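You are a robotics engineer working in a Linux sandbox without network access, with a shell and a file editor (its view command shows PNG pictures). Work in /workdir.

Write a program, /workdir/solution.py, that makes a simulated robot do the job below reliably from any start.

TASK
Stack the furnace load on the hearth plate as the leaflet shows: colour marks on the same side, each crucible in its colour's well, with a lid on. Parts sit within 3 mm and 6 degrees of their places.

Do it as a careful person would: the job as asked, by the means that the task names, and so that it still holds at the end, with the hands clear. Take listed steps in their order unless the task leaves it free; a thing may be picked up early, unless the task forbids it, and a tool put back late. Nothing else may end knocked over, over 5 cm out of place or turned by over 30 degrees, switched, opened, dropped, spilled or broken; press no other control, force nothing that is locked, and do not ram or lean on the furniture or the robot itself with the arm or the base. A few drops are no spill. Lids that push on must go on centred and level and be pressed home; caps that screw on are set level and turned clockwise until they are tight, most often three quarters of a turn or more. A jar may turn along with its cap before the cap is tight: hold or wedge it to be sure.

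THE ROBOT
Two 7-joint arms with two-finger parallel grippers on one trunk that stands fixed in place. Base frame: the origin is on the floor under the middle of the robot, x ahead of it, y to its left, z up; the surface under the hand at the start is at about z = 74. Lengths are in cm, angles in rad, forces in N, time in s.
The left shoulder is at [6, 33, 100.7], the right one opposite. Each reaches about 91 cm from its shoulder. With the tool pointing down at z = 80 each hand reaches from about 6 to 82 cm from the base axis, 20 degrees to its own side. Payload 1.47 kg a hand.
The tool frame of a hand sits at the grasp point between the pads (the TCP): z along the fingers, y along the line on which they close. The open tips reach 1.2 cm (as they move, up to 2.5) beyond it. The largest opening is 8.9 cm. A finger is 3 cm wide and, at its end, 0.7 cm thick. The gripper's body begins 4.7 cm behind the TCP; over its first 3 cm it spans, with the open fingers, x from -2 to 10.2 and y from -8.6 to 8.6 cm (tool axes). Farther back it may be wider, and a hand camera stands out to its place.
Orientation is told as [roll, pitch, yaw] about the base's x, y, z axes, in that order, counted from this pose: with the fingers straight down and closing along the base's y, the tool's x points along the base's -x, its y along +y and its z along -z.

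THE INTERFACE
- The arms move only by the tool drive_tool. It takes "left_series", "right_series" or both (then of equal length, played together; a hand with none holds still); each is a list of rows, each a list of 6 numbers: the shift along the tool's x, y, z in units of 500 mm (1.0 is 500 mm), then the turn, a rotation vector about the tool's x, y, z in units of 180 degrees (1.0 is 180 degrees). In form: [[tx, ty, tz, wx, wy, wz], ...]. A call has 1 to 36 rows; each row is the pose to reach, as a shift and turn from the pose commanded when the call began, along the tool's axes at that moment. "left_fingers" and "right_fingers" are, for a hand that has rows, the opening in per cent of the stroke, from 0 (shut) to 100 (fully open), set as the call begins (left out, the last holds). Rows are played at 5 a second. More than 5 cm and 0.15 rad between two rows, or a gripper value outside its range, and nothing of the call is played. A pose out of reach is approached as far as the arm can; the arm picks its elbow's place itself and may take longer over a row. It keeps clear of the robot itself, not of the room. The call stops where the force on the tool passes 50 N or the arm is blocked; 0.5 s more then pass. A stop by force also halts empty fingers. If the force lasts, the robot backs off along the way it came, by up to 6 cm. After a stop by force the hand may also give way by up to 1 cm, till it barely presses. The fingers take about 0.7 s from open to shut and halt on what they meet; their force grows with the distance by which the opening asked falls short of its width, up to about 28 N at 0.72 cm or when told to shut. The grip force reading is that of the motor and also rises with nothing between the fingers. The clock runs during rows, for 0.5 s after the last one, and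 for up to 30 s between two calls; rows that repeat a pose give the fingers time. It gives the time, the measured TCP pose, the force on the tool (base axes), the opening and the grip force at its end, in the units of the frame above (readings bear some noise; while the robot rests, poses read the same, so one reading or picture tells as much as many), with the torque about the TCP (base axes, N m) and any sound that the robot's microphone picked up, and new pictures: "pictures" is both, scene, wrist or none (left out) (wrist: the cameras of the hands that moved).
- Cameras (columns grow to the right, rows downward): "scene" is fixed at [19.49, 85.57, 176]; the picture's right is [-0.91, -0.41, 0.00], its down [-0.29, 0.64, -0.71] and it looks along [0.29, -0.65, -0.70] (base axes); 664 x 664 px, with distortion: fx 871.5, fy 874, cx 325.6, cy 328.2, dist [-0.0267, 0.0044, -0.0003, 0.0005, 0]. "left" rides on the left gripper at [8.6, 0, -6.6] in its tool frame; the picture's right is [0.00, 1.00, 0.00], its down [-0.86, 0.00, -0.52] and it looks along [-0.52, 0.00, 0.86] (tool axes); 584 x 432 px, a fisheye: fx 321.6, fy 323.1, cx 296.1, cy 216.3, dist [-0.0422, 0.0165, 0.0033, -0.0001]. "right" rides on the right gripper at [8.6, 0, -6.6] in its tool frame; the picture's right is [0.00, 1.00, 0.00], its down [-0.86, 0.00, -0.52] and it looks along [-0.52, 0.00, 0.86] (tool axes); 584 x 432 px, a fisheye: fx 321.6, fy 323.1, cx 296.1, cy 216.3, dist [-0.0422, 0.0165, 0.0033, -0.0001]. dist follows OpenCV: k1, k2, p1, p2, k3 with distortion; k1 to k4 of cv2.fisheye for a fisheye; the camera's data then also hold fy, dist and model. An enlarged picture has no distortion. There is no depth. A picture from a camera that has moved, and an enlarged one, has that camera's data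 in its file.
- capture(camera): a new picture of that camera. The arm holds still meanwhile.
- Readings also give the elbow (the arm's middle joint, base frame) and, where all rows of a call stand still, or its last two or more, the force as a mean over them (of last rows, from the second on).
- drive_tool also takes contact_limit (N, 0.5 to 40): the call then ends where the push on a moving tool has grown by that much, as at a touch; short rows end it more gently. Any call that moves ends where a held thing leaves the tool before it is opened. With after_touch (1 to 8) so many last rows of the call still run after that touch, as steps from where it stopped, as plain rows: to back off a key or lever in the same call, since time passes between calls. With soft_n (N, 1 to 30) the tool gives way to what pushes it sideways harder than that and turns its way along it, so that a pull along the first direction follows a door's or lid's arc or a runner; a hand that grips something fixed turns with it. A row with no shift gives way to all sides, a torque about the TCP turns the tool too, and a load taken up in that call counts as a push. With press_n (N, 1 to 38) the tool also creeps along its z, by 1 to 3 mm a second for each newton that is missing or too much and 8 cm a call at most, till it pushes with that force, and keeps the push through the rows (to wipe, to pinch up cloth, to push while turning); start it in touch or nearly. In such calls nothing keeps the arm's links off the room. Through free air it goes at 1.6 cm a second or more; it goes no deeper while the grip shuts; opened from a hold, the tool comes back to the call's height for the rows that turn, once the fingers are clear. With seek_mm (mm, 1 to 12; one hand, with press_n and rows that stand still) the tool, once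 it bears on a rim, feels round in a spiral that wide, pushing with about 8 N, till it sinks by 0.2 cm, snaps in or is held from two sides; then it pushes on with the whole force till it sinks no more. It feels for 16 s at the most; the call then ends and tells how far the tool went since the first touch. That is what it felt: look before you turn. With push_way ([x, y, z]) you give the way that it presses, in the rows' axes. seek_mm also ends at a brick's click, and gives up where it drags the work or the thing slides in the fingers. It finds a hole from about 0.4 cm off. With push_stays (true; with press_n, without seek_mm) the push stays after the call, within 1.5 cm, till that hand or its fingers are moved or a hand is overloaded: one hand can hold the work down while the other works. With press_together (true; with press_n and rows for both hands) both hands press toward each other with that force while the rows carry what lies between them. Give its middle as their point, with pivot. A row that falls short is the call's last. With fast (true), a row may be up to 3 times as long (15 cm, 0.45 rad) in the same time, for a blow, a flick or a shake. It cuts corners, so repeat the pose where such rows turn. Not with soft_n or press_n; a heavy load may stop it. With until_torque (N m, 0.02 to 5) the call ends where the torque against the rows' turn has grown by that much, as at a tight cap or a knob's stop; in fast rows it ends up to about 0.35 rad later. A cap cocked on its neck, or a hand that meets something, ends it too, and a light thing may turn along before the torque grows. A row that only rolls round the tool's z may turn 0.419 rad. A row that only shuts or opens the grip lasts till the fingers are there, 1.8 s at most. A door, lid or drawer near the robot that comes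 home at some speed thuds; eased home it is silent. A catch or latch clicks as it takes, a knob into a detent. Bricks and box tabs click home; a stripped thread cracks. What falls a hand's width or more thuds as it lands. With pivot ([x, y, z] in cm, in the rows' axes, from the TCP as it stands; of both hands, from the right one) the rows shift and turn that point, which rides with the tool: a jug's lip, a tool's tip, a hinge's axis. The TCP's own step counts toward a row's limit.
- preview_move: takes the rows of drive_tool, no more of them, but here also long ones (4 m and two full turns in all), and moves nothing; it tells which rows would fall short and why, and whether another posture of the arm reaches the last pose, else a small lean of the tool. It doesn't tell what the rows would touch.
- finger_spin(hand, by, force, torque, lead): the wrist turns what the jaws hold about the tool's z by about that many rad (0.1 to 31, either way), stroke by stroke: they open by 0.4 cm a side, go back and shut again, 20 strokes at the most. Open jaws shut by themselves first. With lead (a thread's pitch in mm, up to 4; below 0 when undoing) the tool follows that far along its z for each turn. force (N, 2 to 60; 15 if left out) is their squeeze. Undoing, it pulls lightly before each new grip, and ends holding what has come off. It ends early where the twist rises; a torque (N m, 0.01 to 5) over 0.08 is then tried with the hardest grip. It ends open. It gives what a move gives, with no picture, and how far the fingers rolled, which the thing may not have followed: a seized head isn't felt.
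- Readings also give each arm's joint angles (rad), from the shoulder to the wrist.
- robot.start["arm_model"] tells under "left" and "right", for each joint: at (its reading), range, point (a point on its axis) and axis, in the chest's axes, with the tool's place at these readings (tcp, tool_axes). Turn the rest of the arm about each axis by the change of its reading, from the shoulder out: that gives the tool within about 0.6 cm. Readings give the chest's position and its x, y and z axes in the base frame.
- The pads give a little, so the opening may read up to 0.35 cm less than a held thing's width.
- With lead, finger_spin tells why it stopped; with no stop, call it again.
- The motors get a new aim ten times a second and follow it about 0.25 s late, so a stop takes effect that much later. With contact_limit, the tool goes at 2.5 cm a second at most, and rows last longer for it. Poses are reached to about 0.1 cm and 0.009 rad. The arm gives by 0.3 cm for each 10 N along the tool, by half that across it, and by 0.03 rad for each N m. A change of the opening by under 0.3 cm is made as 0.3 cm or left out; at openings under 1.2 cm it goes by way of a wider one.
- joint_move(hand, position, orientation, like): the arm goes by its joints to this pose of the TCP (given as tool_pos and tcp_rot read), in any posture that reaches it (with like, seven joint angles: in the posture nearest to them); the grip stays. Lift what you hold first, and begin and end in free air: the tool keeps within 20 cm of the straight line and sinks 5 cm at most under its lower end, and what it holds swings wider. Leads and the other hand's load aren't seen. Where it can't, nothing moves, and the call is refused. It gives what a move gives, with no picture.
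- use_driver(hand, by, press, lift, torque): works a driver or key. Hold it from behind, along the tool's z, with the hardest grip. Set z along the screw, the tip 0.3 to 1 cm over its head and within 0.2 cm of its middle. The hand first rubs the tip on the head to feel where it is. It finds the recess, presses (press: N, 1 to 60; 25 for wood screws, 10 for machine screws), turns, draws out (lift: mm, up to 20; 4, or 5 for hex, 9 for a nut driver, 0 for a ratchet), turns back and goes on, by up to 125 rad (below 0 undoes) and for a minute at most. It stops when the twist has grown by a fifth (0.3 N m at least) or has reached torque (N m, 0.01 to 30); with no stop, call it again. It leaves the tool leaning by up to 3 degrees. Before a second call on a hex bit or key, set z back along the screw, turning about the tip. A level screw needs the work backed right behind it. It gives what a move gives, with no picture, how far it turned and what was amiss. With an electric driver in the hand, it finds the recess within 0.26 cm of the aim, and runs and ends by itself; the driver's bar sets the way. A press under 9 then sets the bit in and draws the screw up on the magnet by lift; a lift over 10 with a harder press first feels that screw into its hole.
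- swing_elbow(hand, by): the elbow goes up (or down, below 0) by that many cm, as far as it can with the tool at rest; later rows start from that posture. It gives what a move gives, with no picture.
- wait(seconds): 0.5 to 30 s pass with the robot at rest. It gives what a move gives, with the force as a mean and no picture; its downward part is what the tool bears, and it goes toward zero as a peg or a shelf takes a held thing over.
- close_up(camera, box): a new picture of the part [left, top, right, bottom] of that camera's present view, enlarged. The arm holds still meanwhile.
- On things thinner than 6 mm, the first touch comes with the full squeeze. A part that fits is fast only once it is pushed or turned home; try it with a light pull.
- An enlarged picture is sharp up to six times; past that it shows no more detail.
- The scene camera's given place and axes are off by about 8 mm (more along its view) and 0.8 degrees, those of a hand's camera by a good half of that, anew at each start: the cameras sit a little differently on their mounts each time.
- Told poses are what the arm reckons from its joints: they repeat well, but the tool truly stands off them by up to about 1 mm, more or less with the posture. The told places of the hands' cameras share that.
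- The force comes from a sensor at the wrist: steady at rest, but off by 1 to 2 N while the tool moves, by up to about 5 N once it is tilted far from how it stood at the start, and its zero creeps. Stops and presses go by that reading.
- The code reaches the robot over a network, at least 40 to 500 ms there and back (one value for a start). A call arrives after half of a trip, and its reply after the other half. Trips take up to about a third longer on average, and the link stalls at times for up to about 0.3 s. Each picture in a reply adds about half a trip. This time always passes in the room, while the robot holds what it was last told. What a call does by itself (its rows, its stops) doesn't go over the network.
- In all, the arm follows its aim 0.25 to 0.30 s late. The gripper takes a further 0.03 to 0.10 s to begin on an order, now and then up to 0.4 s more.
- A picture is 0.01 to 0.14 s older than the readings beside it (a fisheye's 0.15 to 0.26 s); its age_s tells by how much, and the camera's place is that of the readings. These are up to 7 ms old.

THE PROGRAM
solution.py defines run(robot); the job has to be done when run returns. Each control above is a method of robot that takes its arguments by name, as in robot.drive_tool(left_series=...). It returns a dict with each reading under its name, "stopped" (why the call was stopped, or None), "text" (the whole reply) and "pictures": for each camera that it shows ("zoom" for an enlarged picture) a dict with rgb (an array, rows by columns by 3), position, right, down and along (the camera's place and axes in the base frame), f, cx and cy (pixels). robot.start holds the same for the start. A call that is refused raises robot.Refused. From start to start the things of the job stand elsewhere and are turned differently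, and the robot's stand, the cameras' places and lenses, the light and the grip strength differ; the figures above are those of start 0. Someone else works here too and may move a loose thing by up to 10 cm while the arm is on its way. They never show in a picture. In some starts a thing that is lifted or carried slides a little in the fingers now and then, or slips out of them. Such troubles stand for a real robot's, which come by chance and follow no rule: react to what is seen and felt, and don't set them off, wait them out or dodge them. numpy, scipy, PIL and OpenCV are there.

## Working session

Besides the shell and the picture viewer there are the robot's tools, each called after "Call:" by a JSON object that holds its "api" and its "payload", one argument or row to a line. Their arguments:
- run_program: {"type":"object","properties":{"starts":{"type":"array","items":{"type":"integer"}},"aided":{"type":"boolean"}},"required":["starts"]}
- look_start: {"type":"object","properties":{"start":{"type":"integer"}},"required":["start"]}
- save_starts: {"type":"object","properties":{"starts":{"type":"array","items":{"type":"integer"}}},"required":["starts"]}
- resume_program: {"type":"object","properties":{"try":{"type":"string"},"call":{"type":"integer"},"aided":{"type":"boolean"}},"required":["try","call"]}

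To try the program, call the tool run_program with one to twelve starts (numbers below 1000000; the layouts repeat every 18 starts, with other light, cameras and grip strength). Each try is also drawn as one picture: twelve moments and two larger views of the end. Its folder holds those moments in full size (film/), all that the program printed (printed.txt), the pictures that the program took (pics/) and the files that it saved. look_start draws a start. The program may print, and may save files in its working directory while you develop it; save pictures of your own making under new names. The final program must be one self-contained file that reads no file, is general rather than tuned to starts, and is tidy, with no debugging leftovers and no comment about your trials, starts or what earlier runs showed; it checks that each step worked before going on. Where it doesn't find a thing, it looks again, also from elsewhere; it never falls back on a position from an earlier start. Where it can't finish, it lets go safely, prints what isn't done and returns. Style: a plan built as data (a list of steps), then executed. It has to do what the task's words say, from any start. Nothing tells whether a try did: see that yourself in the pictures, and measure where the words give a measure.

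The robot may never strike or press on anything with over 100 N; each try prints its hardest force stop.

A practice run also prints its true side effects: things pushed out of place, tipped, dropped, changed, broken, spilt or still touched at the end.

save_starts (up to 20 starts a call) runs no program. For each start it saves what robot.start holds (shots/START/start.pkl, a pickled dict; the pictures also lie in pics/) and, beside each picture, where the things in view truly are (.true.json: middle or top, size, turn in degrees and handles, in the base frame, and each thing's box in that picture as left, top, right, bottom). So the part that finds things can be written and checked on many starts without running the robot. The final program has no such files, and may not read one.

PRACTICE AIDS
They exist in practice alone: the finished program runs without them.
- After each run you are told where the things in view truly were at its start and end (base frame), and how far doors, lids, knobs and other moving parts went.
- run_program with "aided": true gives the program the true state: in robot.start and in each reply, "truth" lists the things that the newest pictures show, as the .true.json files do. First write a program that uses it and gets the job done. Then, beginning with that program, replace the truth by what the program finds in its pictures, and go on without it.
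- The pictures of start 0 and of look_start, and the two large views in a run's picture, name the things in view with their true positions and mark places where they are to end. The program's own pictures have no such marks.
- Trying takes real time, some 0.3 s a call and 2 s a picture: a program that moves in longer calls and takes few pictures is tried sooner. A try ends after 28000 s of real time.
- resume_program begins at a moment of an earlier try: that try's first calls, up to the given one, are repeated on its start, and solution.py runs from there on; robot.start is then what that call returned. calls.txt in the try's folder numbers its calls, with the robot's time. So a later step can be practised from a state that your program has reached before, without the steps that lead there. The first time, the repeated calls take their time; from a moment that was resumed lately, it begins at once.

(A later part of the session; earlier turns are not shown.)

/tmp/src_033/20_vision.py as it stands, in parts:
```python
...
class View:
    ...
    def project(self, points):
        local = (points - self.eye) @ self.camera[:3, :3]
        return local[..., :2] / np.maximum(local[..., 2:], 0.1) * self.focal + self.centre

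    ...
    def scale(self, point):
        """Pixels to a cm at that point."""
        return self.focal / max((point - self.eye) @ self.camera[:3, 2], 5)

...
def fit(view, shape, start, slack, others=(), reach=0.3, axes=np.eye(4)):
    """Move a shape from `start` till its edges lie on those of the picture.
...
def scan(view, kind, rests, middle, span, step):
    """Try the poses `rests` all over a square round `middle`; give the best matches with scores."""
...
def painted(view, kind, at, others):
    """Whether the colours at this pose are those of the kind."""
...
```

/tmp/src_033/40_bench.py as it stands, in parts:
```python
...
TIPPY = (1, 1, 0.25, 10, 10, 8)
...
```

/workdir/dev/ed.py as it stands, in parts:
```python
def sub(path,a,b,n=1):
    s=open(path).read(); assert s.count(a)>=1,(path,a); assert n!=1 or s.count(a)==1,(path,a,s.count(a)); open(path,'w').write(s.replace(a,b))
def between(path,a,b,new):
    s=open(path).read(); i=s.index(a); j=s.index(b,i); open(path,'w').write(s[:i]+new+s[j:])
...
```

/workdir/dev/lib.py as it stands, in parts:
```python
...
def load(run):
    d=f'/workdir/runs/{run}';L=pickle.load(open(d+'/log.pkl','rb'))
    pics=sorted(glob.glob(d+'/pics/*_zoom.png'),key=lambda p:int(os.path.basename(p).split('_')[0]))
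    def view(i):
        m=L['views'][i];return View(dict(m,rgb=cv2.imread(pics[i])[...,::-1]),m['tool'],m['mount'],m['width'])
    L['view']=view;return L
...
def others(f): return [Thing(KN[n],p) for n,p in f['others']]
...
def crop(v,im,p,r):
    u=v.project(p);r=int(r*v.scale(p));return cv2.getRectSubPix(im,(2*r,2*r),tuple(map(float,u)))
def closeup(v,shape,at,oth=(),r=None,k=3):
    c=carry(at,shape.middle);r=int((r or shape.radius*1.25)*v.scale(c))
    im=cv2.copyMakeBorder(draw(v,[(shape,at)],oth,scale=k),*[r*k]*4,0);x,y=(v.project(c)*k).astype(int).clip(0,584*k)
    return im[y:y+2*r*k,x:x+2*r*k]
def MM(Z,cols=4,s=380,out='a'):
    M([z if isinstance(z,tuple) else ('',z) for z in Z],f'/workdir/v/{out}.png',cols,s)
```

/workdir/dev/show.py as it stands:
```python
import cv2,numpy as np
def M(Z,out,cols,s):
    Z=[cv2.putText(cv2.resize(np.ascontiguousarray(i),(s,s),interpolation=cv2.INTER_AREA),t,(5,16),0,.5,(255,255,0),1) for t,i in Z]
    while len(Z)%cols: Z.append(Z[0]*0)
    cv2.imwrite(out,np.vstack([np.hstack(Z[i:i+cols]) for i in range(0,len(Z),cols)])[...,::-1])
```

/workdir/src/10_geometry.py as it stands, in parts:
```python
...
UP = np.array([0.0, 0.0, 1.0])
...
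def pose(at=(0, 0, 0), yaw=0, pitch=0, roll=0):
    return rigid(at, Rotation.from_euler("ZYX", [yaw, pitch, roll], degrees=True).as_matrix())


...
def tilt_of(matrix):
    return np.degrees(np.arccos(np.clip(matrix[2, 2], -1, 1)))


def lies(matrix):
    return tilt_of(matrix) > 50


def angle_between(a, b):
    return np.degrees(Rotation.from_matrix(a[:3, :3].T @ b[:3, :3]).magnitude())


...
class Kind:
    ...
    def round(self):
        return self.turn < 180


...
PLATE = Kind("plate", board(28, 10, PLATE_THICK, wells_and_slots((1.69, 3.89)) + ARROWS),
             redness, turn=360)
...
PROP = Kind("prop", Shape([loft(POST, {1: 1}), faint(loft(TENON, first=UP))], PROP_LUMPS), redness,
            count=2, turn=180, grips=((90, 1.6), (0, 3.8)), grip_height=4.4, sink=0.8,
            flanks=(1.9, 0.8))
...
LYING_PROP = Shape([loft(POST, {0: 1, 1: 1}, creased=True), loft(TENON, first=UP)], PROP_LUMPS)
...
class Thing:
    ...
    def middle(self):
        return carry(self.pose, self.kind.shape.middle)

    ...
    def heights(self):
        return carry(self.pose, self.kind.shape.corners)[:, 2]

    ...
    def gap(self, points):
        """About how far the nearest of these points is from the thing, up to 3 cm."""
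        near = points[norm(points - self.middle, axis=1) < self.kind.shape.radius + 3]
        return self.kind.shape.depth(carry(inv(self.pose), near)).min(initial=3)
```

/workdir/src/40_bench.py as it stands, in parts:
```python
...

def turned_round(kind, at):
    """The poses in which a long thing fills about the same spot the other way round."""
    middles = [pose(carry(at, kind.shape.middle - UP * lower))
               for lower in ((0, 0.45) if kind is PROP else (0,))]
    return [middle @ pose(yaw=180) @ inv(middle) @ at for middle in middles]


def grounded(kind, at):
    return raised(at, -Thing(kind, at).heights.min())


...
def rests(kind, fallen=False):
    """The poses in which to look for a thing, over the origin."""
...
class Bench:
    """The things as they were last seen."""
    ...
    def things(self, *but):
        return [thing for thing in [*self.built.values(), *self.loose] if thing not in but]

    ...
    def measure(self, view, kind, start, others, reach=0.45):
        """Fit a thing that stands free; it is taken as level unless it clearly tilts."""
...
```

```bash
cd /workdir && cat src/50_work.py
```

```text
# ---------------------------------------------------------------- choosing grasps

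TOUCHING = 0.15     # at this gap the hand may touch a thing
COLLIDES = 70       # the cost of a pose at which it does
DETOUR = 20         # the cost of putting a part down to take it anew


@dataclass
class Grasp:
    hand: Hand
    thing: Thing
    local: np.ndarray   # the pose of the tool in the frame of the thing
    width: float
    cost: float
    direct: bool        # whether the part can go straight to its place in this hold

    @property
    def tool(self):
        return self.thing.pose @ self.local

    @property
    def opening(self):
        return self.width + self.thing.kind.leeway

    def touches(self, thing):
        return thing.gap(carry(self.tool, sweep(round(self.opening, 1)))) < TOUCHING


def holds(kind):
    """The ways to hold a part, as: pose of the tool in its frame, width, drawback.

    Leaning, off its middle or askew, the hand reaches farther.
    """
    if kind is SHELF:
        variants = [*product((0, 10, 20, 30, 40), (0, 1, 2), (0,)),
                    *product((30, 40), (2,), (-10, -5, 5, 10))]
    else:
        variants = [(lean, -0.6 * np.sign(lean) * (kind in (LID, RING)), 0)
                    for lean in (0, 10, 20, 30, -10, -20)]
    for (yaw, width), (lean, offset, skew) in product(kind.grips, variants):
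        height = kind.grip_height + 1.35 * abs(np.sin(np.radians(lean)))
        tips = pose(yaw=yaw) @ tool_pose((-offset, 0, height), skew, lean)
        drawback = (lean / 15) ** 2 * (3 if kind in (LID, RING) else 1) + (lean < 0)
        yield (tips @ pose((0, 0, -tip_length(width))), width + 0.02 * abs(skew),
               drawback + abs(offset) + abs(skew))


def lying_holds(kind):
    """The like for a part that lies: holds in which it can be stood up, or else laid down anew."""
    for ((yaw, width), flank), lean in product(zip(kind.grips, kind.flanks), (-30, 60, 90, 110)):
        past_axis = min(flank - 0.2 - 1.4 * abs(np.cos(np.radians(lean))), 1.1)
        tips = tool_pose((np.sign(lean) * past_axis, 0, kind.grip_height + 0.6), 0, lean)
        yield pose(yaw=yaw) @ tips @ pose((0, 0, -tip_length(width))), width, 0


def awkwardness(hand, tool, opening, target, obstacles):
    """What speaks against a pose of the tool: reach, twist, room and the camera's sight."""
    forearm = forearm_end(tool)
    if forearm[:, 2].min() < target[:, 2].min() + 1.5:
        return np.inf
    least, most = sorted((hand.spare(tool), hand.spare(raised(tool, 10))))
    if least < 0.4 or most > FOLDED or hand.stretch(tool)[0] < 21:
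        return np.inf
    twist = abs(hand.twist(tool))
    _, pitch, roll = angles_of(tool)
    if twist > 140 or abs(roll) > 25 or pitch > 40:
        return np.inf
    skin = np.vstack([carry(tool, sweep(round(opening, 1))), forearm])
    gap = min((thing.gap(skin) for thing in obstacles), default=3)
    blocked = hidden(carry(tool, MOUNT[:3, 3]), target, obstacles).mean()
    return (max(0.6 * (2.5 - least), 0.3 * (most - 28), 0) + (twist / 100) ** 2 + (roll / 12) ** 2
            + 4 * max(1.3 - gap, 0) ** 2 + COLLIDES * (gap < TOUCHING) + 5 * blocked)


def best_turn(hand, kind, at, local, opening, obstacles, shunned=()):
    """The best of the turns that leave a part as it is, for a tool at `local`; with its cost.

    Poses of the tool like those in `shunned` cost more.
    """
    target = carry(at, kind.shape.corners)
    turns = [pose(yaw=yaw) for yaw in range(0, 360, kind.turn)]
    costs = [awkwardness(hand, tool, opening, target, obstacles)
             + 3 * sum(distance(tool, bad) < 2 and angle_between(tool, bad) < 25 for bad in shunned)
             for tool in (at @ turn @ local for turn in turns)]
    return turns[np.argmin(costs)], min(costs)


# ---------------------------------------------------------------- the work

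STATIONS = ((60, 0), (60, 28), (60, -30), (50, 14), (50, -14), (62, 44), (62, -46), (68, 14),
            (68, -16), (45, 36), (45, -36))
TRIES = 8


class Worker:
    def __init__(self, robot):
        self.robot = robot
        self.hands = [Hand(robot, "left", 1), Hand(robot, "right", -1)]
        self.bench = Bench()
        self.busy = None    # the hand that is not parked
        self.done = set()   # the names of the steps that have worked
        self.places = []    # the places that have been filled
        self.shunned = []   # poses of a tool at which something went wrong
        self.stations = deque(STATIONS)
        self.offers = 0     # how many more times the load may be brought to its place

    def execute(self, plan):
        """Always do the first step that is not done; a look may find one undone again."""
        failures = Counter()
        while step := next((step for step in plan if step.name not in self.done), None):
            try:
                getattr(self, step.action)(*step.arguments)
                self.done.add(step.name)
            except (Trouble, self.robot.Refused) as trouble:
                print(f"{step.name}: {trouble}")
                failures[step.name] += 1
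                if failures[step.name] == TRIES:
                    raise

    # moving about

    def travel(self, hand, tool, opening=None):
        """Go up, across and to a safe height over `tool`, once the other hand has made room."""
        if self.busy is not hand or (hand.cramped and not hand.load):
            self.withdraw()
        self.busy = hand
        self.cross(hand, tool, opening)

    def cross(self, hand, tool, opening=None):
        level = self.bench.safe_level()
        if distance(above := hand.lifted(hand.aim, level), hand.aim) > 0.3:
            hand.move(above)
        hand.move(hand.lifted(tool, level), level, opening)

    def descend(self, hand, tool):
        """Come straight down to the pose; tell whether something was touched on the way."""
        above = hand.lifted(tool, self.bench.safe_level())
        if distance(hand.tool, above) > 0.3 or angle_between(hand.tool, above) > 1:
            self.cross(hand, tool)
        return hand.feel(above, tool)

    def park(self, hand):
        with suppress(FellShort):
            self.cross(hand, tool_pose((52, 60 * hand.side, self.bench.table + 24), 30 * hand.side))
        if (hand.cramped or abs(hand.joints[2]) > 35) and not hand.load:
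            hand.unwind()

    def withdraw(self):
        if self.busy:
            self.park(self.busy)
        self.busy = None

    def unfold(self):
        for hand in self.hands:
            height = max(hand.tool[2, 3], self.bench.table + 24)
            hand.move(tool_pose((*hand.tool[:2, 3], height), hand.bearing(hand.tool)))
            self.park(hand)

    # looking round

    def free_hand(self, y):
        """An empty hand with which to look at something that far to the left."""
        return max([hand for hand in self.hands if not hand.load] or self.hands,
                   key=lambda hand: hand.side * np.clip(y, -40, 40) + 16 * (hand is self.busy))

    def look_at(self, hand, target, yaw, lean, away, box=WIDE):
        self.travel(hand, hand.eased(aimed(target, yaw, lean, away), 2), FULL_OPENING)
        return hand.look(box)

    def overview(self, x, y):
        return self.look_at(self.free_hand(y), (min(x, 66), y, self.bench.table), 0, 31, 32)

    def survey(self):
        """Find the plate, and make sure that what has been put on it still sits right."""
        bench = self.bench
        stations = [thing.middle[:2] for thing in bench.known(PLATE)] + list(STATIONS)
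        if not any(bench.find_plate(self.overview(*spot), spot) for spot in stations):
            raise Trouble("the plate was not found")
        places = [place for place in self.places if not self.covered(place)]
        if places:
            middle = np.mean([bench.seat(place)[:3, 3] for place in places], axis=0)
            view = self.look_at(self.free_hand(middle[1]), middle, 0, 0, 24)
            bench.find_plate(view, middle[:2])
            for place in places:
                if bench.sits(view, place) is False:
                    self.confirm(place)

    def covered(self, place):
        """Whether something has been put on or over that place."""
        later = self.places[self.places.index(place) + 1:]
        return any(other.base == place.name or other.kind is SHELF for other in later)

    def confirm(self, place):
        """Look at a doubtful part from other sides. If it does not sit, it has to be put anew."""
        bench, thing = self.bench, self.bench.built[place.name]
        hand, large = self.free_hand(thing.middle[1]), thing.kind is SHELF
        for yaw in (-40, 40):
            view = self.look_at(hand, thing.middle, hand.bearing(thing.pose) + yaw, 10,
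                                24 if large else 16, WIDE if large else MEDIUM)
            if bench.sits(view, place):
                return
        self.places.remove(place)
        self.done.discard(place.name)
        bench.loose.append(bench.built.pop(place.name))
        raise Trouble(f"the {place.name} does not sit right")

    def calibrate(self, index):
        hand, bench = self.hands[index], self.bench
        plate = bench.built["plate"]
        bearing = hand.bearing(plate.pose)
        views = [self.look_at(hand, plate.middle, bearing + yaw * hand.side, lean, 24)
                 for yaw, lean in ((100, 0), (40, 40), (0, -5), (-50, 30), (-100, 0))]
        self.done.discard(FIND_PLATE)
        hand.calibrate(views, plate)
        self.done.add(FIND_PLATE)
        bench.table = plate.pose[2, 3] - PLATE_THICK

    def scout(self, x, y, sought):
        self.bench.refresh(self.overview(x, y), np.array([min(x, 66) + 4, y, 0]), 24, sought)

    def search(self, found, sought=None):
        """Look at the table from one station after the other, till `found()` holds."""
        if sought and self.busy and not found():
            self.scout(*self.busy.tool[:2, 3], sought)
        for _ in STATIONS * (2 if sought else 1):
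            if not found():
                self.scout(*self.stations[0], sought)
                self.stations.rotate(-1)

    def take_stock(self):
        self.search(lambda: all(len(self.bench.known(kind)) >= kind.count for kind in PARTS))

    # picking

    def parts_for(self, place):
        """The parts that will do; one that already lies on the place has to be the one."""
        parts, seat = list(filter(place.takes, self.bench.loose)), self.bench.seat(place)
        return [thing for thing in parts if distance(thing.pose, seat) < 2.5] or parts

    def placing(self, hand, place, local, width):
        """How best to turn a part that is held at `local` in its place, and what that costs."""
        seat = self.bench.seat(place)
        skin = carry(seat, place.kind.shape.skin)
        obstacles = [thing for thing in self.bench.things() if thing.gap(skin) > 0.3]
        return best_turn(hand, place.kind, seat, local, width + 0.8, obstacles, self.shunned)

    def choose(self, place, parts):
        """The part, hand and grasp that are least awkward, both to take it and to place it.

        Where no grasp will do for both, one that gets the part to a spare place is chosen.
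        """
        kind, bench, grasps = place.kind, self.bench, []
        spare, *beds = bench.spare_places(kind)
        for goal, lying, detours in ((place, False, 0), (spare, False, 1), (spare, True, 1),
                                     *((bed, True, 2) for bed in beds)):
            things = [thing for thing in parts if thing.lying == lying]
            ways = (lying_holds if lying else holds)(kind) if things else ()
            for hand, (local, width, drawback) in product(self.hands, ways):
                cost = drawback + DETOUR * detours
                if cost > min((grasp.cost for grasp in grasps), default=np.inf):
                    continue
                cost += self.placing(hand, goal, local, width)[1]
                for thing in things if cost < np.inf else ():
                    turn, taking = best_turn(hand, kind, thing.pose, local, width + kind.leeway,
                                             bench.things(thing), self.shunned)
                    taking += distance(thing.pose, bench.seat(place)) / 15 + 2 * thing.misses
                    grasps.append(
                        Grasp(hand, thing, turn @ local, width, cost + taking, goal is place))
        best = min(grasps, key=lambda grasp: grasp.cost, default=None)
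        if best is None or best.cost == np.inf:
            bench.loose = [thing for thing in bench.loose if thing not in parts]
            raise Trouble("no hand can reach the part")
        return best

    def approach(self, place):
        """Bring a hand over a part for the place, and make sure that it still stands there."""
        bench = self.bench
        for _ in range(TRIES):
            self.search(lambda: self.parts_for(place), place.kind)
            if not self.parts_for(place):
                raise LookupError(f"no part was found for the {place.name}")
            grasp = self.choose(place, self.parts_for(place))
            hand, thing, middle = grasp.hand, grasp.thing, grasp.thing.middle
            self.travel(hand, grasp.tool, grasp.opening)
            before = {other: other.pose for other in bench.loose}
            view = hand.look(WIDE if thing.kind is SHELF else MEDIUM)
            bench.refresh(view, middle, 14, thing.kind if tilt_of(thing.pose) > 30 else None)
            if thing not in self.parts_for(place):
                self.shunned.append(grasp.tool)
            elif all(other in before and distance(other.pose, before[other]) < 0.7
                     for other in bench.loose if norm(other.middle - middle) < 9):
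                return grasp
        raise Trouble("the part does not stay where it is")

    def unblocked(self, grasp):
        """The grasp or, if another part is in its way, one to take that part aside."""
        for thing in self.bench.loose:
            if thing is not grasp.thing and thing.kind.grips and grasp.touches(thing):
                other = self.choose(self.bench.spare_places(thing.kind)[0], [thing])
                if other.cost < COLLIDES:
                    self.travel(other.hand, other.tool, other.opening)
                    return other
        return grasp

    def pick(self, grasp):
        hand, thing, kind = grasp.hand, grasp.thing, grasp.thing.kind
        thing.misses += 1
        self.shunned.append(grasp.tool)
        if self.descend(hand, raised(grasp.tool, 0.7)):
            raise Trouble("the fingers met something on the way down")
        found = self.bench.measure(hand.look(WIDE if kind is SHELF else NEAR), kind, thing.pose,
                                   self.bench.things(thing))
        if found.support > 0.7:
            thing.pose = found.pose
        elif found.share > 0.15:
            self.bench.loose.remove(thing)
            raise Trouble("the part is not between the fingers")
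        hand.feel(grasp.tool)
        if distance(hand.tool, grasp.tool) > min(0.1 + 0.25 * thing.misses, 0.75):
            raise Trouble("the fingers do not get round the part")
        hand.set_fingers(0)
        if abs(hand.width - grasp.width) > 0.45:
            hand.set_fingers(grasp.opening)
            raise Trouble("the fingers did not close on the part")
        self.bench.loose.remove(thing)
        hand.take(thing)
        thing.misses, self.shunned, self.offers = 0, [], 2 if grasp.direct else 0

    def fetch(self, place):
        """The hand with a part for the place, in a hold in which it may go in."""
        for _ in range(2 * TRIES):
            hand = next((hand for hand in self.hands if hand.load), None)
            if hand is None:
                self.pick(self.unblocked(self.approach(place)))
            elif self.offers and place.takes(hand.load):
                self.offers -= 1
                return hand
            else:
                self.set_aside(hand)
        raise Trouble("the part cannot be held in a way that suits its place")

    # placing

    def sight_load(self, hand, view):
        """Measure how the load lies in the fingers, where it may have slid up or down."""
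        load, axes = hand.load, pose(yaw=angles_of(hand.tool)[0])
        low, high = (hand.tool @ hand.taken)[2, 3] + np.array(load.kind.play)
        fits = []
        for slides in ((0, -0.35, -0.7, -1.05), (0.25, 0.5, 0.8, 1.2, -1.4)):
            fits += [fit(view, load.kind.shape, raised(load.pose, slide), HELD, axes=axes)
                     for slide in slides]
            found = max((new for new in fits if low < new.pose[2, 3] < high), default=Fit(None),
                        key=lambda new: new.support - 0.1 * distance(new.pose, load.pose))
            if found.support > 0.75:
                break
        if found.support < 0.6:
            raise Trouble("the part does not show in the fingers")
        load.pose, hand.grip = found.pose, inv(hand.tool) @ found.pose

    def sight_base(self, hand, view, place):
        base = self.bench.built[place.base]
        others = self.bench.things(base) + [hand.load]
        found = fit(view, base.kind.shape, base.pose, (1, 1, 0.1, 0.01, 0.01, 2), others)
        if found.share < 0.12:
            return
        if found.support < 0.45:
            self.done.discard(FIND_PLATE)
            raise Trouble(f"the {place.base} is not where it was")
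        if base.kind is PLATE:
            self.bench.move_plate(found.pose)
        else:
            base.pose = found.pose

    def lower(self, hand, place):
        """Bring the load into its place, and let go once it is felt to be home."""
        kind, bench = place.kind, self.bench
        large = kind is SHELF

        def goal(height=0.0):
            return raised(bench.seat(place) @ turn @ inv(hand.grip), height)

        def home(margin=0.5):
            return hand.tool[2, 3] < goal(margin * kind.sink)[2, 3]

        for _ in range(2):
            turn, cost = self.placing(hand, place, inv(hand.grip), hand.width)
            if cost > COLLIDES:
                raise Trouble("the part cannot be placed as it is held")
            grip = hand.grip
            short = np.copysign(7 * large, hand.tool[0, 3] - goal()[0, 3])
            self.travel(hand, shifted(goal(), [short, 0, 0]))
            view = hand.look(WIDE if large else MEDIUM)
            self.sight_load(hand, view)
            self.sight_base(hand, view, place)
            if angle_between(grip, hand.grip) < 5:
                break
        if self.descend(hand, goal(kind.sink + 1.0)):
            raise Trouble("the part met something on the way down")
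        view = hand.look(WIDE if large else NEAR)
        self.sight_load(hand, view)
        if not large:
            self.sight_base(hand, view, place)
        hand.move(goal(kind.sink + 0.4))
        hand.feel(goal(-0.3), stride=0.2)
        down = list(hand.tool[2, :3] * -1)
        if not home(0.3):
            hand.drive([hand.aim] * 12, press_n=6, soft_n=1, push_way=down)
        if not home() and kind is not RING:
            hand.drive([hand.aim] * 3, press_n=8, seek_mm=3, push_way=down)
        if not home():
            raise Trouble("the part does not go into its place")
        return self.let_go(hand)

    def let_go(self, hand):
        thing, hand.load = hand.load, None
        self.bench.loose.append(thing)
        hand.set_fingers(hand.width + 0.8)
        hand.move(raised(hand.aim, 5))
        return thing

    def set_aside(self, hand):
        """Stand the load on the table by feel or, if the hold does not allow that, lay it there."""
        for spare in self.bench.spare_places(hand.load.kind):
            turn, cost = self.placing(hand, spare, inv(hand.grip), hand.width)
            if cost < COLLIDES:
                break
        else:
            raise Trouble("the part cannot be put down as it is held")
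        goal = self.bench.seat(spare) @ turn @ inv(hand.grip)
        self.shunned.append(goal)
        self.travel(hand, goal)
        if not self.descend(hand, raised(goal, 1)):
            hand.feel(raised(goal, -1), stride=0.2)
        self.let_go(hand)

    def put(self, place):
        try:
            hand = self.fetch(place)
            thing = self.lower(hand, place)
        except Dropped:
            self.done.discard(FIND_PLATE)
            self.scout(*self.busy.tool[:2, 3], place.kind)
            raise
        self.bench.loose.remove(thing)
        self.bench.built[place.name] = thing
        self.places.append(place)
        if not self.bench.sits(hand.look(WIDE if thing.kind is SHELF else NEAR), place):
            self.confirm(place)

    def give_up(self):
        """Put down what is held, at a spare place or else where it is, and take the hands away."""
        for hand in self.hands:
            with suppress(Trouble, self.robot.Refused):
                if hand.load:
                    self.set_aside(hand)
            with suppress(Trouble, self.robot.Refused):
                if hand.load:
                    hand.feel(raised(hand.aim, self.bench.table - hand.load.heights.min()))
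                    self.let_go(hand)
        with suppress(Trouble, self.robot.Refused):
            self.withdraw()


def run(robot):
    worker, plan = Worker(robot), make_plan()
    try:
        worker.execute(plan)
    except Exception as error:
        undone = [step.name for step in plan if step.name not in worker.done]
        print(f"Giving up ({error}). Not done: {', '.join(undone)}")
        worker.give_up()
```

```bash
cd /workdir && cat > dev/t81.py <<'EOF'
import sys,time; sys.path.insert(0,'dev')
from lib import *
L=load('033_start77123');Z=[]
for n in (21,29,30,32,34):
    v=L['view'](n)
    p=np.array([70.5,-38.3,77.0])
    print(n,v.eye.round(1),v.scale(p),v.project(p))
    Z.append((f'v{n}',crop(v,v.image.clip(0,255).astype(np.uint8),p,7)))
MM(Z,3,460)
EOF
python3 dev/t81.py; grep -n -i "prop" runs/033_start77123/printed.txt | head -20; ls runs/033_start77123
```

```text
21 [ 65.4 -41.1 106.7] 9.624970950940847 [265.394 277.828]
29 [ 65.6 -28.8 106.5] 9.713662471683936 [383.809 276.249]
30 [ 61.6 -28.8 106.6] 9.675195764318737 [384.112 239.17 ]
32 [ 49.5 -14.1 106.5] 9.690522055936631 [524.93  120.051]
34 [ 61.5 -46.2 106.5] 9.658564973223992 [217.21  238.592]
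1:second prop: the part slipped out of the fingers
2:second prop: the fingers met something on the way down
3:second prop: the fingers met something on the way down
4:second prop: the fingers met something on the way down
5:second prop: the part is not between the fingers
6:second prop: no hand can reach the part
7:second prop: the fingers met something on the way down
8:second prop: the fingers met something on the way down
9:Giving up (the fingers met something on the way down). Not done: second prop, firing ring, red crucible, green crucible, yellow crucible, blue crucible, lid of the red crucible, lid of the green crucible, lid of the yellow crucible, lid of the blue crucible, inspect the lower tier, shelf, black crucible, pink crucible, purple crucible, orange crucible, lid of the black crucible, lid of the pink crucible, lid of the purple crucible, lid of the orange crucible, inspect the upper tier, take the hands away
calls.txt
film
film.png
log.pkl
out.txt
pics
printed.txt
solution.py
```

View /workdir/v/a.png

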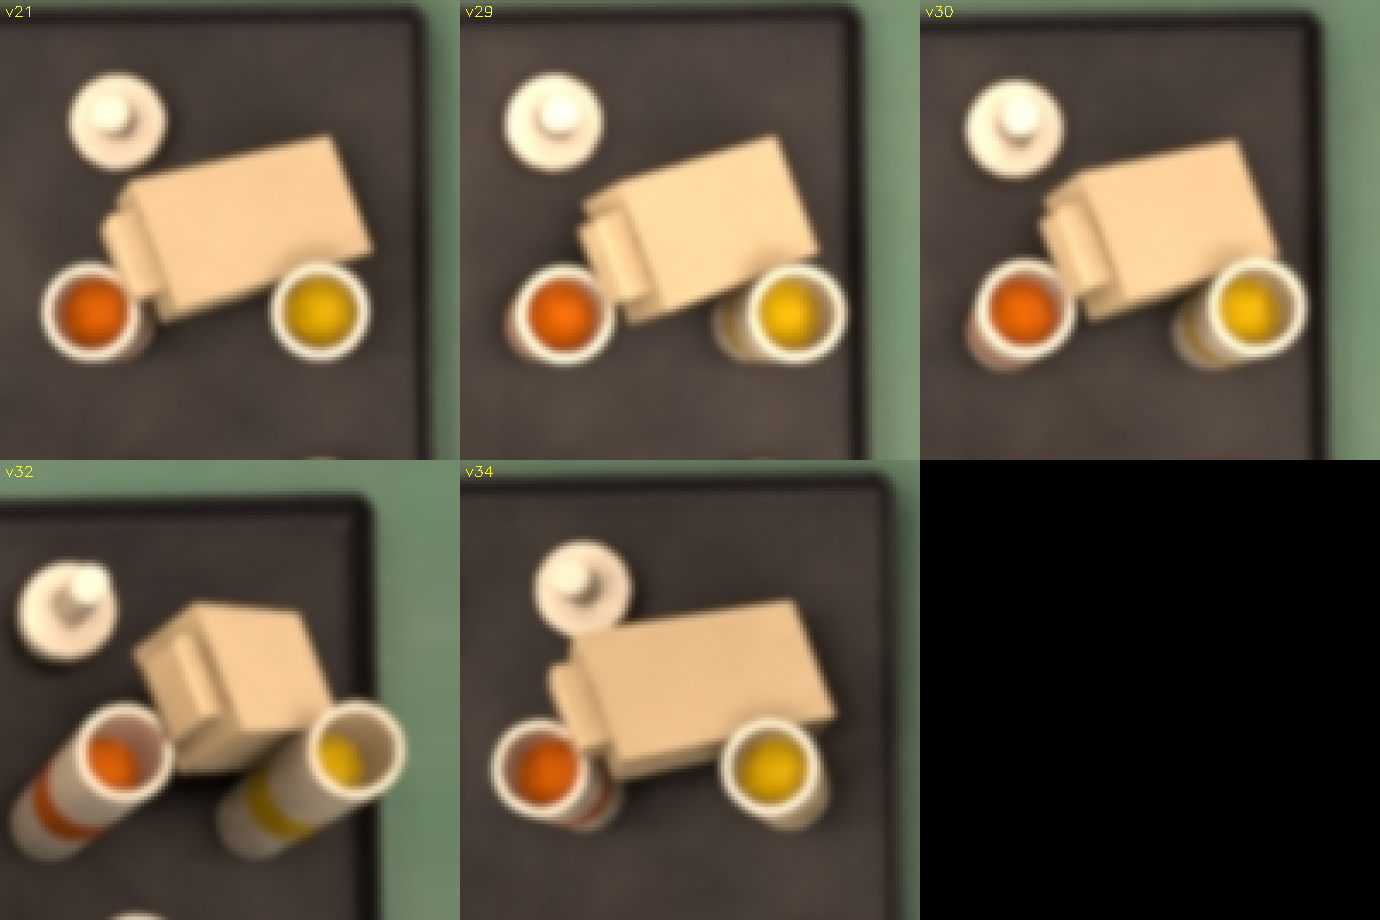

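```bash
cd /workdir && cat > dev/t82.py <<'EOF'
import sys,time; sys.path.insert(0,'dev')
from lib import *
L=load('033_start77123');Z=[]
for n in (21,29,30,32,34):
    v=L['view'](n)
    f=[f for f in L['fits'] if f['view']==n and f['kind'] in ('prop','lid')][-1]
    b=Bench();b.table=74.17
    for t in others(f):
        if t.kind is PLATE: b.built['plate']=t
        elif t.kind is not PROP or t.pose[0,3]<65: b.loose.append(t)
    old=b.things()
    p=np.array([70.5,-38.3,77.0])
    t0=time.time()
    ms=scan(v,PROP,rests(PROP,True),np.r_[p[:2],b.table],6,0.3)
    print('view',n,round(time.time()-t0,1))
    for sc,st in ms[:5]:
        th=Thing(PROP,st); core=th.middle[None]
        g=min(o.gap(core) for o in old)
        out=[]
        for at in [st,*turned_round(PROP,st)]:
            fd=b.measure(v,PROP,at,old,0.45)
            out.append((round(fd.support,2),round(tilt_of(fd.pose)),int(painted(v,PROP,fd.pose,old))))
        print('  ',round(sc,2),th.middle.round(1),round(tilt_of(st)),round(np.degrees(np.arctan2(st[1,2],st[0,2]))),round(g,1),out)
    tr=pose(p,111,64)@pose(-PROP.shape.middle)
    fd=fit(v,LYING_PROP,tr,TIPPY,old,0.45)
    print('   truth',round(fd.support,2),round(fd.share,2),Thing(PROP,fd.pose).middle.round(2),round(tilt_of(fd.pose)),Thing(PROP,fd.pose).heights.min().round(2))
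    Z.append((f'v{n}',closeup(v,LYING_PROP,fd.pose,old,r=7)))
MM(Z,3,460)
EOF
python3 dev/t82.py
```

```text
view 21 1.6
   0.76 [ 70.8 -38.6  75.2] 90 108 2.5 [(np.float64(0.66), 90, 1), (np.float64(0.34), 90, 1), (np.float64(0.57), 90, 1)]
   0.6 [ 69.6 -36.5  77.9] 40 -72 1.4 [(np.float64(0.38), 39, 1), (np.float64(0.45), 45, 1), (np.float64(0.4), 42, 1)]
   0.59 [ 69.6 -41.   75.2] 90 -156 0.4 [(np.float64(0.44), 90, 1), (np.float64(0.26), 90, 1), (np.float64(0.45), 90, 1)]
   0.58 [ 69.3 -35.3  76.5] 115 108 0.5 [(np.float64(0.49), 122, 1), (np.float64(0.26), 108, 1), (np.float64(0.44), 115, 1)]
   0.55 [ 64.8 -41.9  76.5] 115 0 1.4 [(np.float64(0.45), 122, 1), (np.float64(0.42), 109, 1), (np.float64(0.54), 119, 1)]
   truth 0.83 0.93 [ 70.49 -38.48  77.2 ] 62 74.6
view 29 1.4
   0.79 [ 70.8 -39.2  76.5] 115 -72 2.1 [(np.float64(0.8), 118, 1), (np.float64(0.55), 108, 1), (np.float64(0.49), 110, 1)]
   0.71 [ 69.6 -41.   76.4] 90 -156 0.4 [(np.float64(0.32), 90, 1), (np.float64(0.24), 90, 1), (np.float64(0.34), 90, 1)]
   0.6 [ 72.3 -35.3  76.4] 90 36 0.9 [(np.float64(0.45), 90, 1), (np.float64(0.33), 90, 1), (np.float64(0.51), 90, 1)]
   0.59 [ 69.9 -36.2  76.4] 90 -48 1.3 [(np.float64(0.45), 90, 1), (np.float64(0.36), 90, 1), (np.float64(0.5), 90, 1)]
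   0.53 [ 64.5 -41.6  75.2] 90 0 1.2 [(np.float64(0.43), 90, 1), (np.float64(0.4), 90, 1), (np.float64(0.41), 90, 1)]
   truth 0.96 1.0 [ 70.43 -38.34  77.25] 62 74.73
view 30 1.6
   0.81 [ 70.8 -39.2  76.5] 115 -72 2.1 [(np.float64(0.72), 118, 1), (np.float64(0.62), 113, 1), (np.float64(0.56), 115, 1)]
   0.63 [ 70.8 -41.6  76.4] 90 0 1.6 [(np.float64(0.33), 90, 1), (np.float64(0.28), 90, 1), (np.float64(0.43), 90, 1)]
   0.55 [ 69.3 -35.9  77.9] 40 -72 0.7 [(np.float64(0.42), 40, 1), (np.float64(0.49), 45, 1), (np.float64(0.52), 35, 1)]
   0.53 [ 64.5 -41.6  75.2] 90 0 1.2 [(np.float64(0.39), 90, 1), (np.float64(0.37), 90, 1), (np.float64(0.39), 90, 1)]
   0.49 [ 73.8 -41.3  75.2] 90 0 3.0 [(np.float64(0.44), 90, 1), (np.float64(0.41), 90, 1), (np.float64(0.43), 90, 1)]
   truth 0.85 0.9 [ 70.44 -38.38  77.19] 62 74.66
view 32 1.4
   0.74 [ 71.1 -38.6  76.5] 115 -60 2.7 [(np.float64(0.86), 117, 1), (np.float64(0.38), 116, 1), (np.float64(0.42), 114, 1)]
   0.68 [ 70.5 -37.4  77.9] 40 144 2.6 [(np.float64(0.49), 40, 1), (np.float64(0.41), 48, 1), (np.float64(0.34), 44, 1)]
   0.57 [ 70.2 -41.6  75.2] 90 -144 1.1 [(np.float64(0.46), 90, 1), (np.float64(0.35), 90, 1), (np.float64(0.39), 90, 1)]
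   0.54 [ 71.7 -34.1  77.9] 40 156 2.0 [(np.float64(0.34), 43, 1), (np.float64(0.32), 41, 0), (np.float64(0.25), 38, 1)]
   0.53 [ 65.7 -38.3  76.4] 90 -48 2.2 [(np.float64(0.4), 90, 1), (np.float64(0.31), 90, 1), (np.float64(0.39), 90, 1)]
   truth 0.92 0.81 [ 70.37 -38.31  77.15] 63 74.66
view 34 1.3
   0.76 [ 71.1 -38.   75.2] 90 108 2.3 [(np.float64(0.66), 90, 1), (np.float64(0.41), 90, 1), (np.float64(0.66), 90, 1)]
   0.59 [ 72.9 -35.   76.4] 90 12 1.0 [(np.float64(0.28), 90, 1), (np.float64(0.34), 90, 1), (np.float64(0.25), 90, 1)]
   0.58 [ 69.  -35.6  77.9] 40 -72 0.4 [(np.float64(0.35), 37, 1), (np.float64(0.4), 48, 1), (np.float64(0.28), 43, 1)]
   0.55 [ 64.5 -41.9  75.2] 90 0 1.3 [(np.float64(0.57), 90, 1), (np.float64(0.54), 90, 1), (np.float64(0.58), 90, 1)]
   0.51 [ 73.8 -41.9  75.2] 90 0 3.0 [(np.float64(0.72), 90, 1), (np.float64(0.52), 90, 1), (np.float64(0.66), 90, 1)]
   truth 0.88 0.88 [ 70.46 -38.4   77.11] 62 74.52
```

View /workdir/v/a.png

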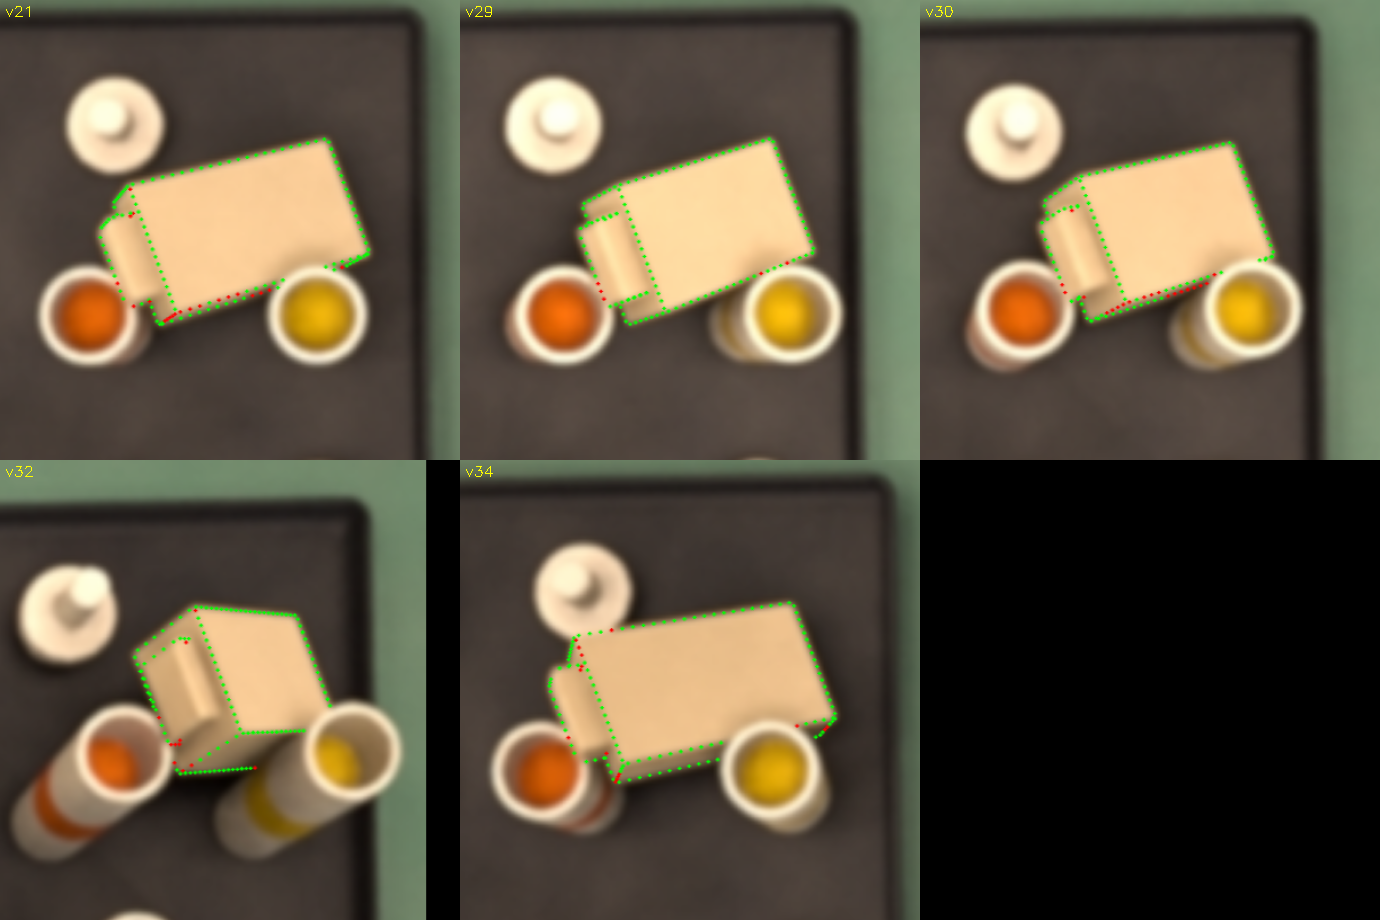

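```bash
cd /workdir && cat > /tmp/e1.py <<'EOF'
import sys; sys.path.insert(0,'dev')
from ed import *
sub(G,'''def lies(matrix):
    return tilt_of(matrix) > 50
''','''def lies(matrix):
    return tilt_of(matrix) > 50


def leans(matrix):
    return tilt_of(matrix) > 30 and abs(tilt_of(matrix) - 90) > 10
''')
between(B,'def turned_round(kind, at):','def grounded','''def turned_round(kind, at):
    """The poses in which a long thing fills about the same spot the other way round."""
    middles = [pose(kind.shape.middle - UP * lower) for lower in ((0, 0.45) if kind is PROP else (0,))]
    if leans(at):
        return [at @ middle @ pose(pitch=180) @ inv(middle) for middle in middles]
    middles = [pose((at @ middle)[:3, 3]) for middle in middles]
    return [middle @ pose(yaw=180) @ inv(middle) @ at for middle in middles]


''')
EOF
cat dev/ed.py; python3 /tmp/e1.py; sed -n 15,60p src/40_bench.py
```

```text
def sub(path,a,b,n=1):
    s=open(path).read(); assert s.count(a)>=1,(path,a); assert n!=1 or s.count(a)==1,(path,a,s.count(a)); open(path,'w').write(s.replace(a,b))
def between(path,a,b,new):
    s=open(path).read(); i=s.index(a); j=s.index(b,i); open(path,'w').write(s[:i]+new+s[j:])
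G,V,H,B,W=['/workdir/src/'+n for n in('10_geometry.py','20_vision.py','30_hand.py','40_bench.py','50_work.py')]


def upright(at):
    return pose(at[:3, 3], yaw_of(at))


def turned_round(kind, at):
    """The poses in which a long thing fills about the same spot the other way round."""
    middles = [pose(kind.shape.middle - UP * lower) for lower in ((0, 0.45) if kind is PROP else (0,))]
    if leans(at):
        return [at @ middle @ pose(pitch=180) @ inv(middle) for middle in middles]
    middles = [pose((at @ middle)[:3, 3]) for middle in middles]
    return [middle @ pose(yaw=180) @ inv(middle) @ at for middle in middles]


def grounded(kind, at):
    return raised(at, -Thing(kind, at).heights.min())


def postures(kind):
    """The ways in which a thing can rest on the origin: standing, and then lying."""
    lying = [pose(UP * flank, 0, 88 if kind.round else 90) @ pose(-kind.shape.middle, -yaw)
             for (yaw, _), flank in zip(kind.grips, kind.flanks)]
    return [grounded(kind, pose()), *lying]


def rests(kind, fallen=False):
    """The poses in which to look for a thing, over the origin."""
    if kind is LEAFLET:
        return [pose((0, 0, 0.2), yaw, 0, LEAFLET_SLOPE) @ pose((0, 14.85, 0))
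                for yaw in range(-110, -65, 5)]
    standing, *lying = postures(kind)
    if fallen:
        leaning = [grounded(kind, pose(pitch=tilt) @ pose(-kind.shape.middle)) for tilt in LEANS]
        ways, yaws = lying + leaning, range(0, 360, 12)
    else:
        ways, yaws = [standing], [0] if kind.round else range(0, 180, 15 if kind is PROP else 5)
    return [pose((0, 0, 0 if kind is PLATE else ANY_FLOOR), yaw) @ way
            for way, yaw in product(ways, yaws)]


class Bench:
    """The things as they were last seen."""

    def __init__(self):
        self.table = 74.0
```

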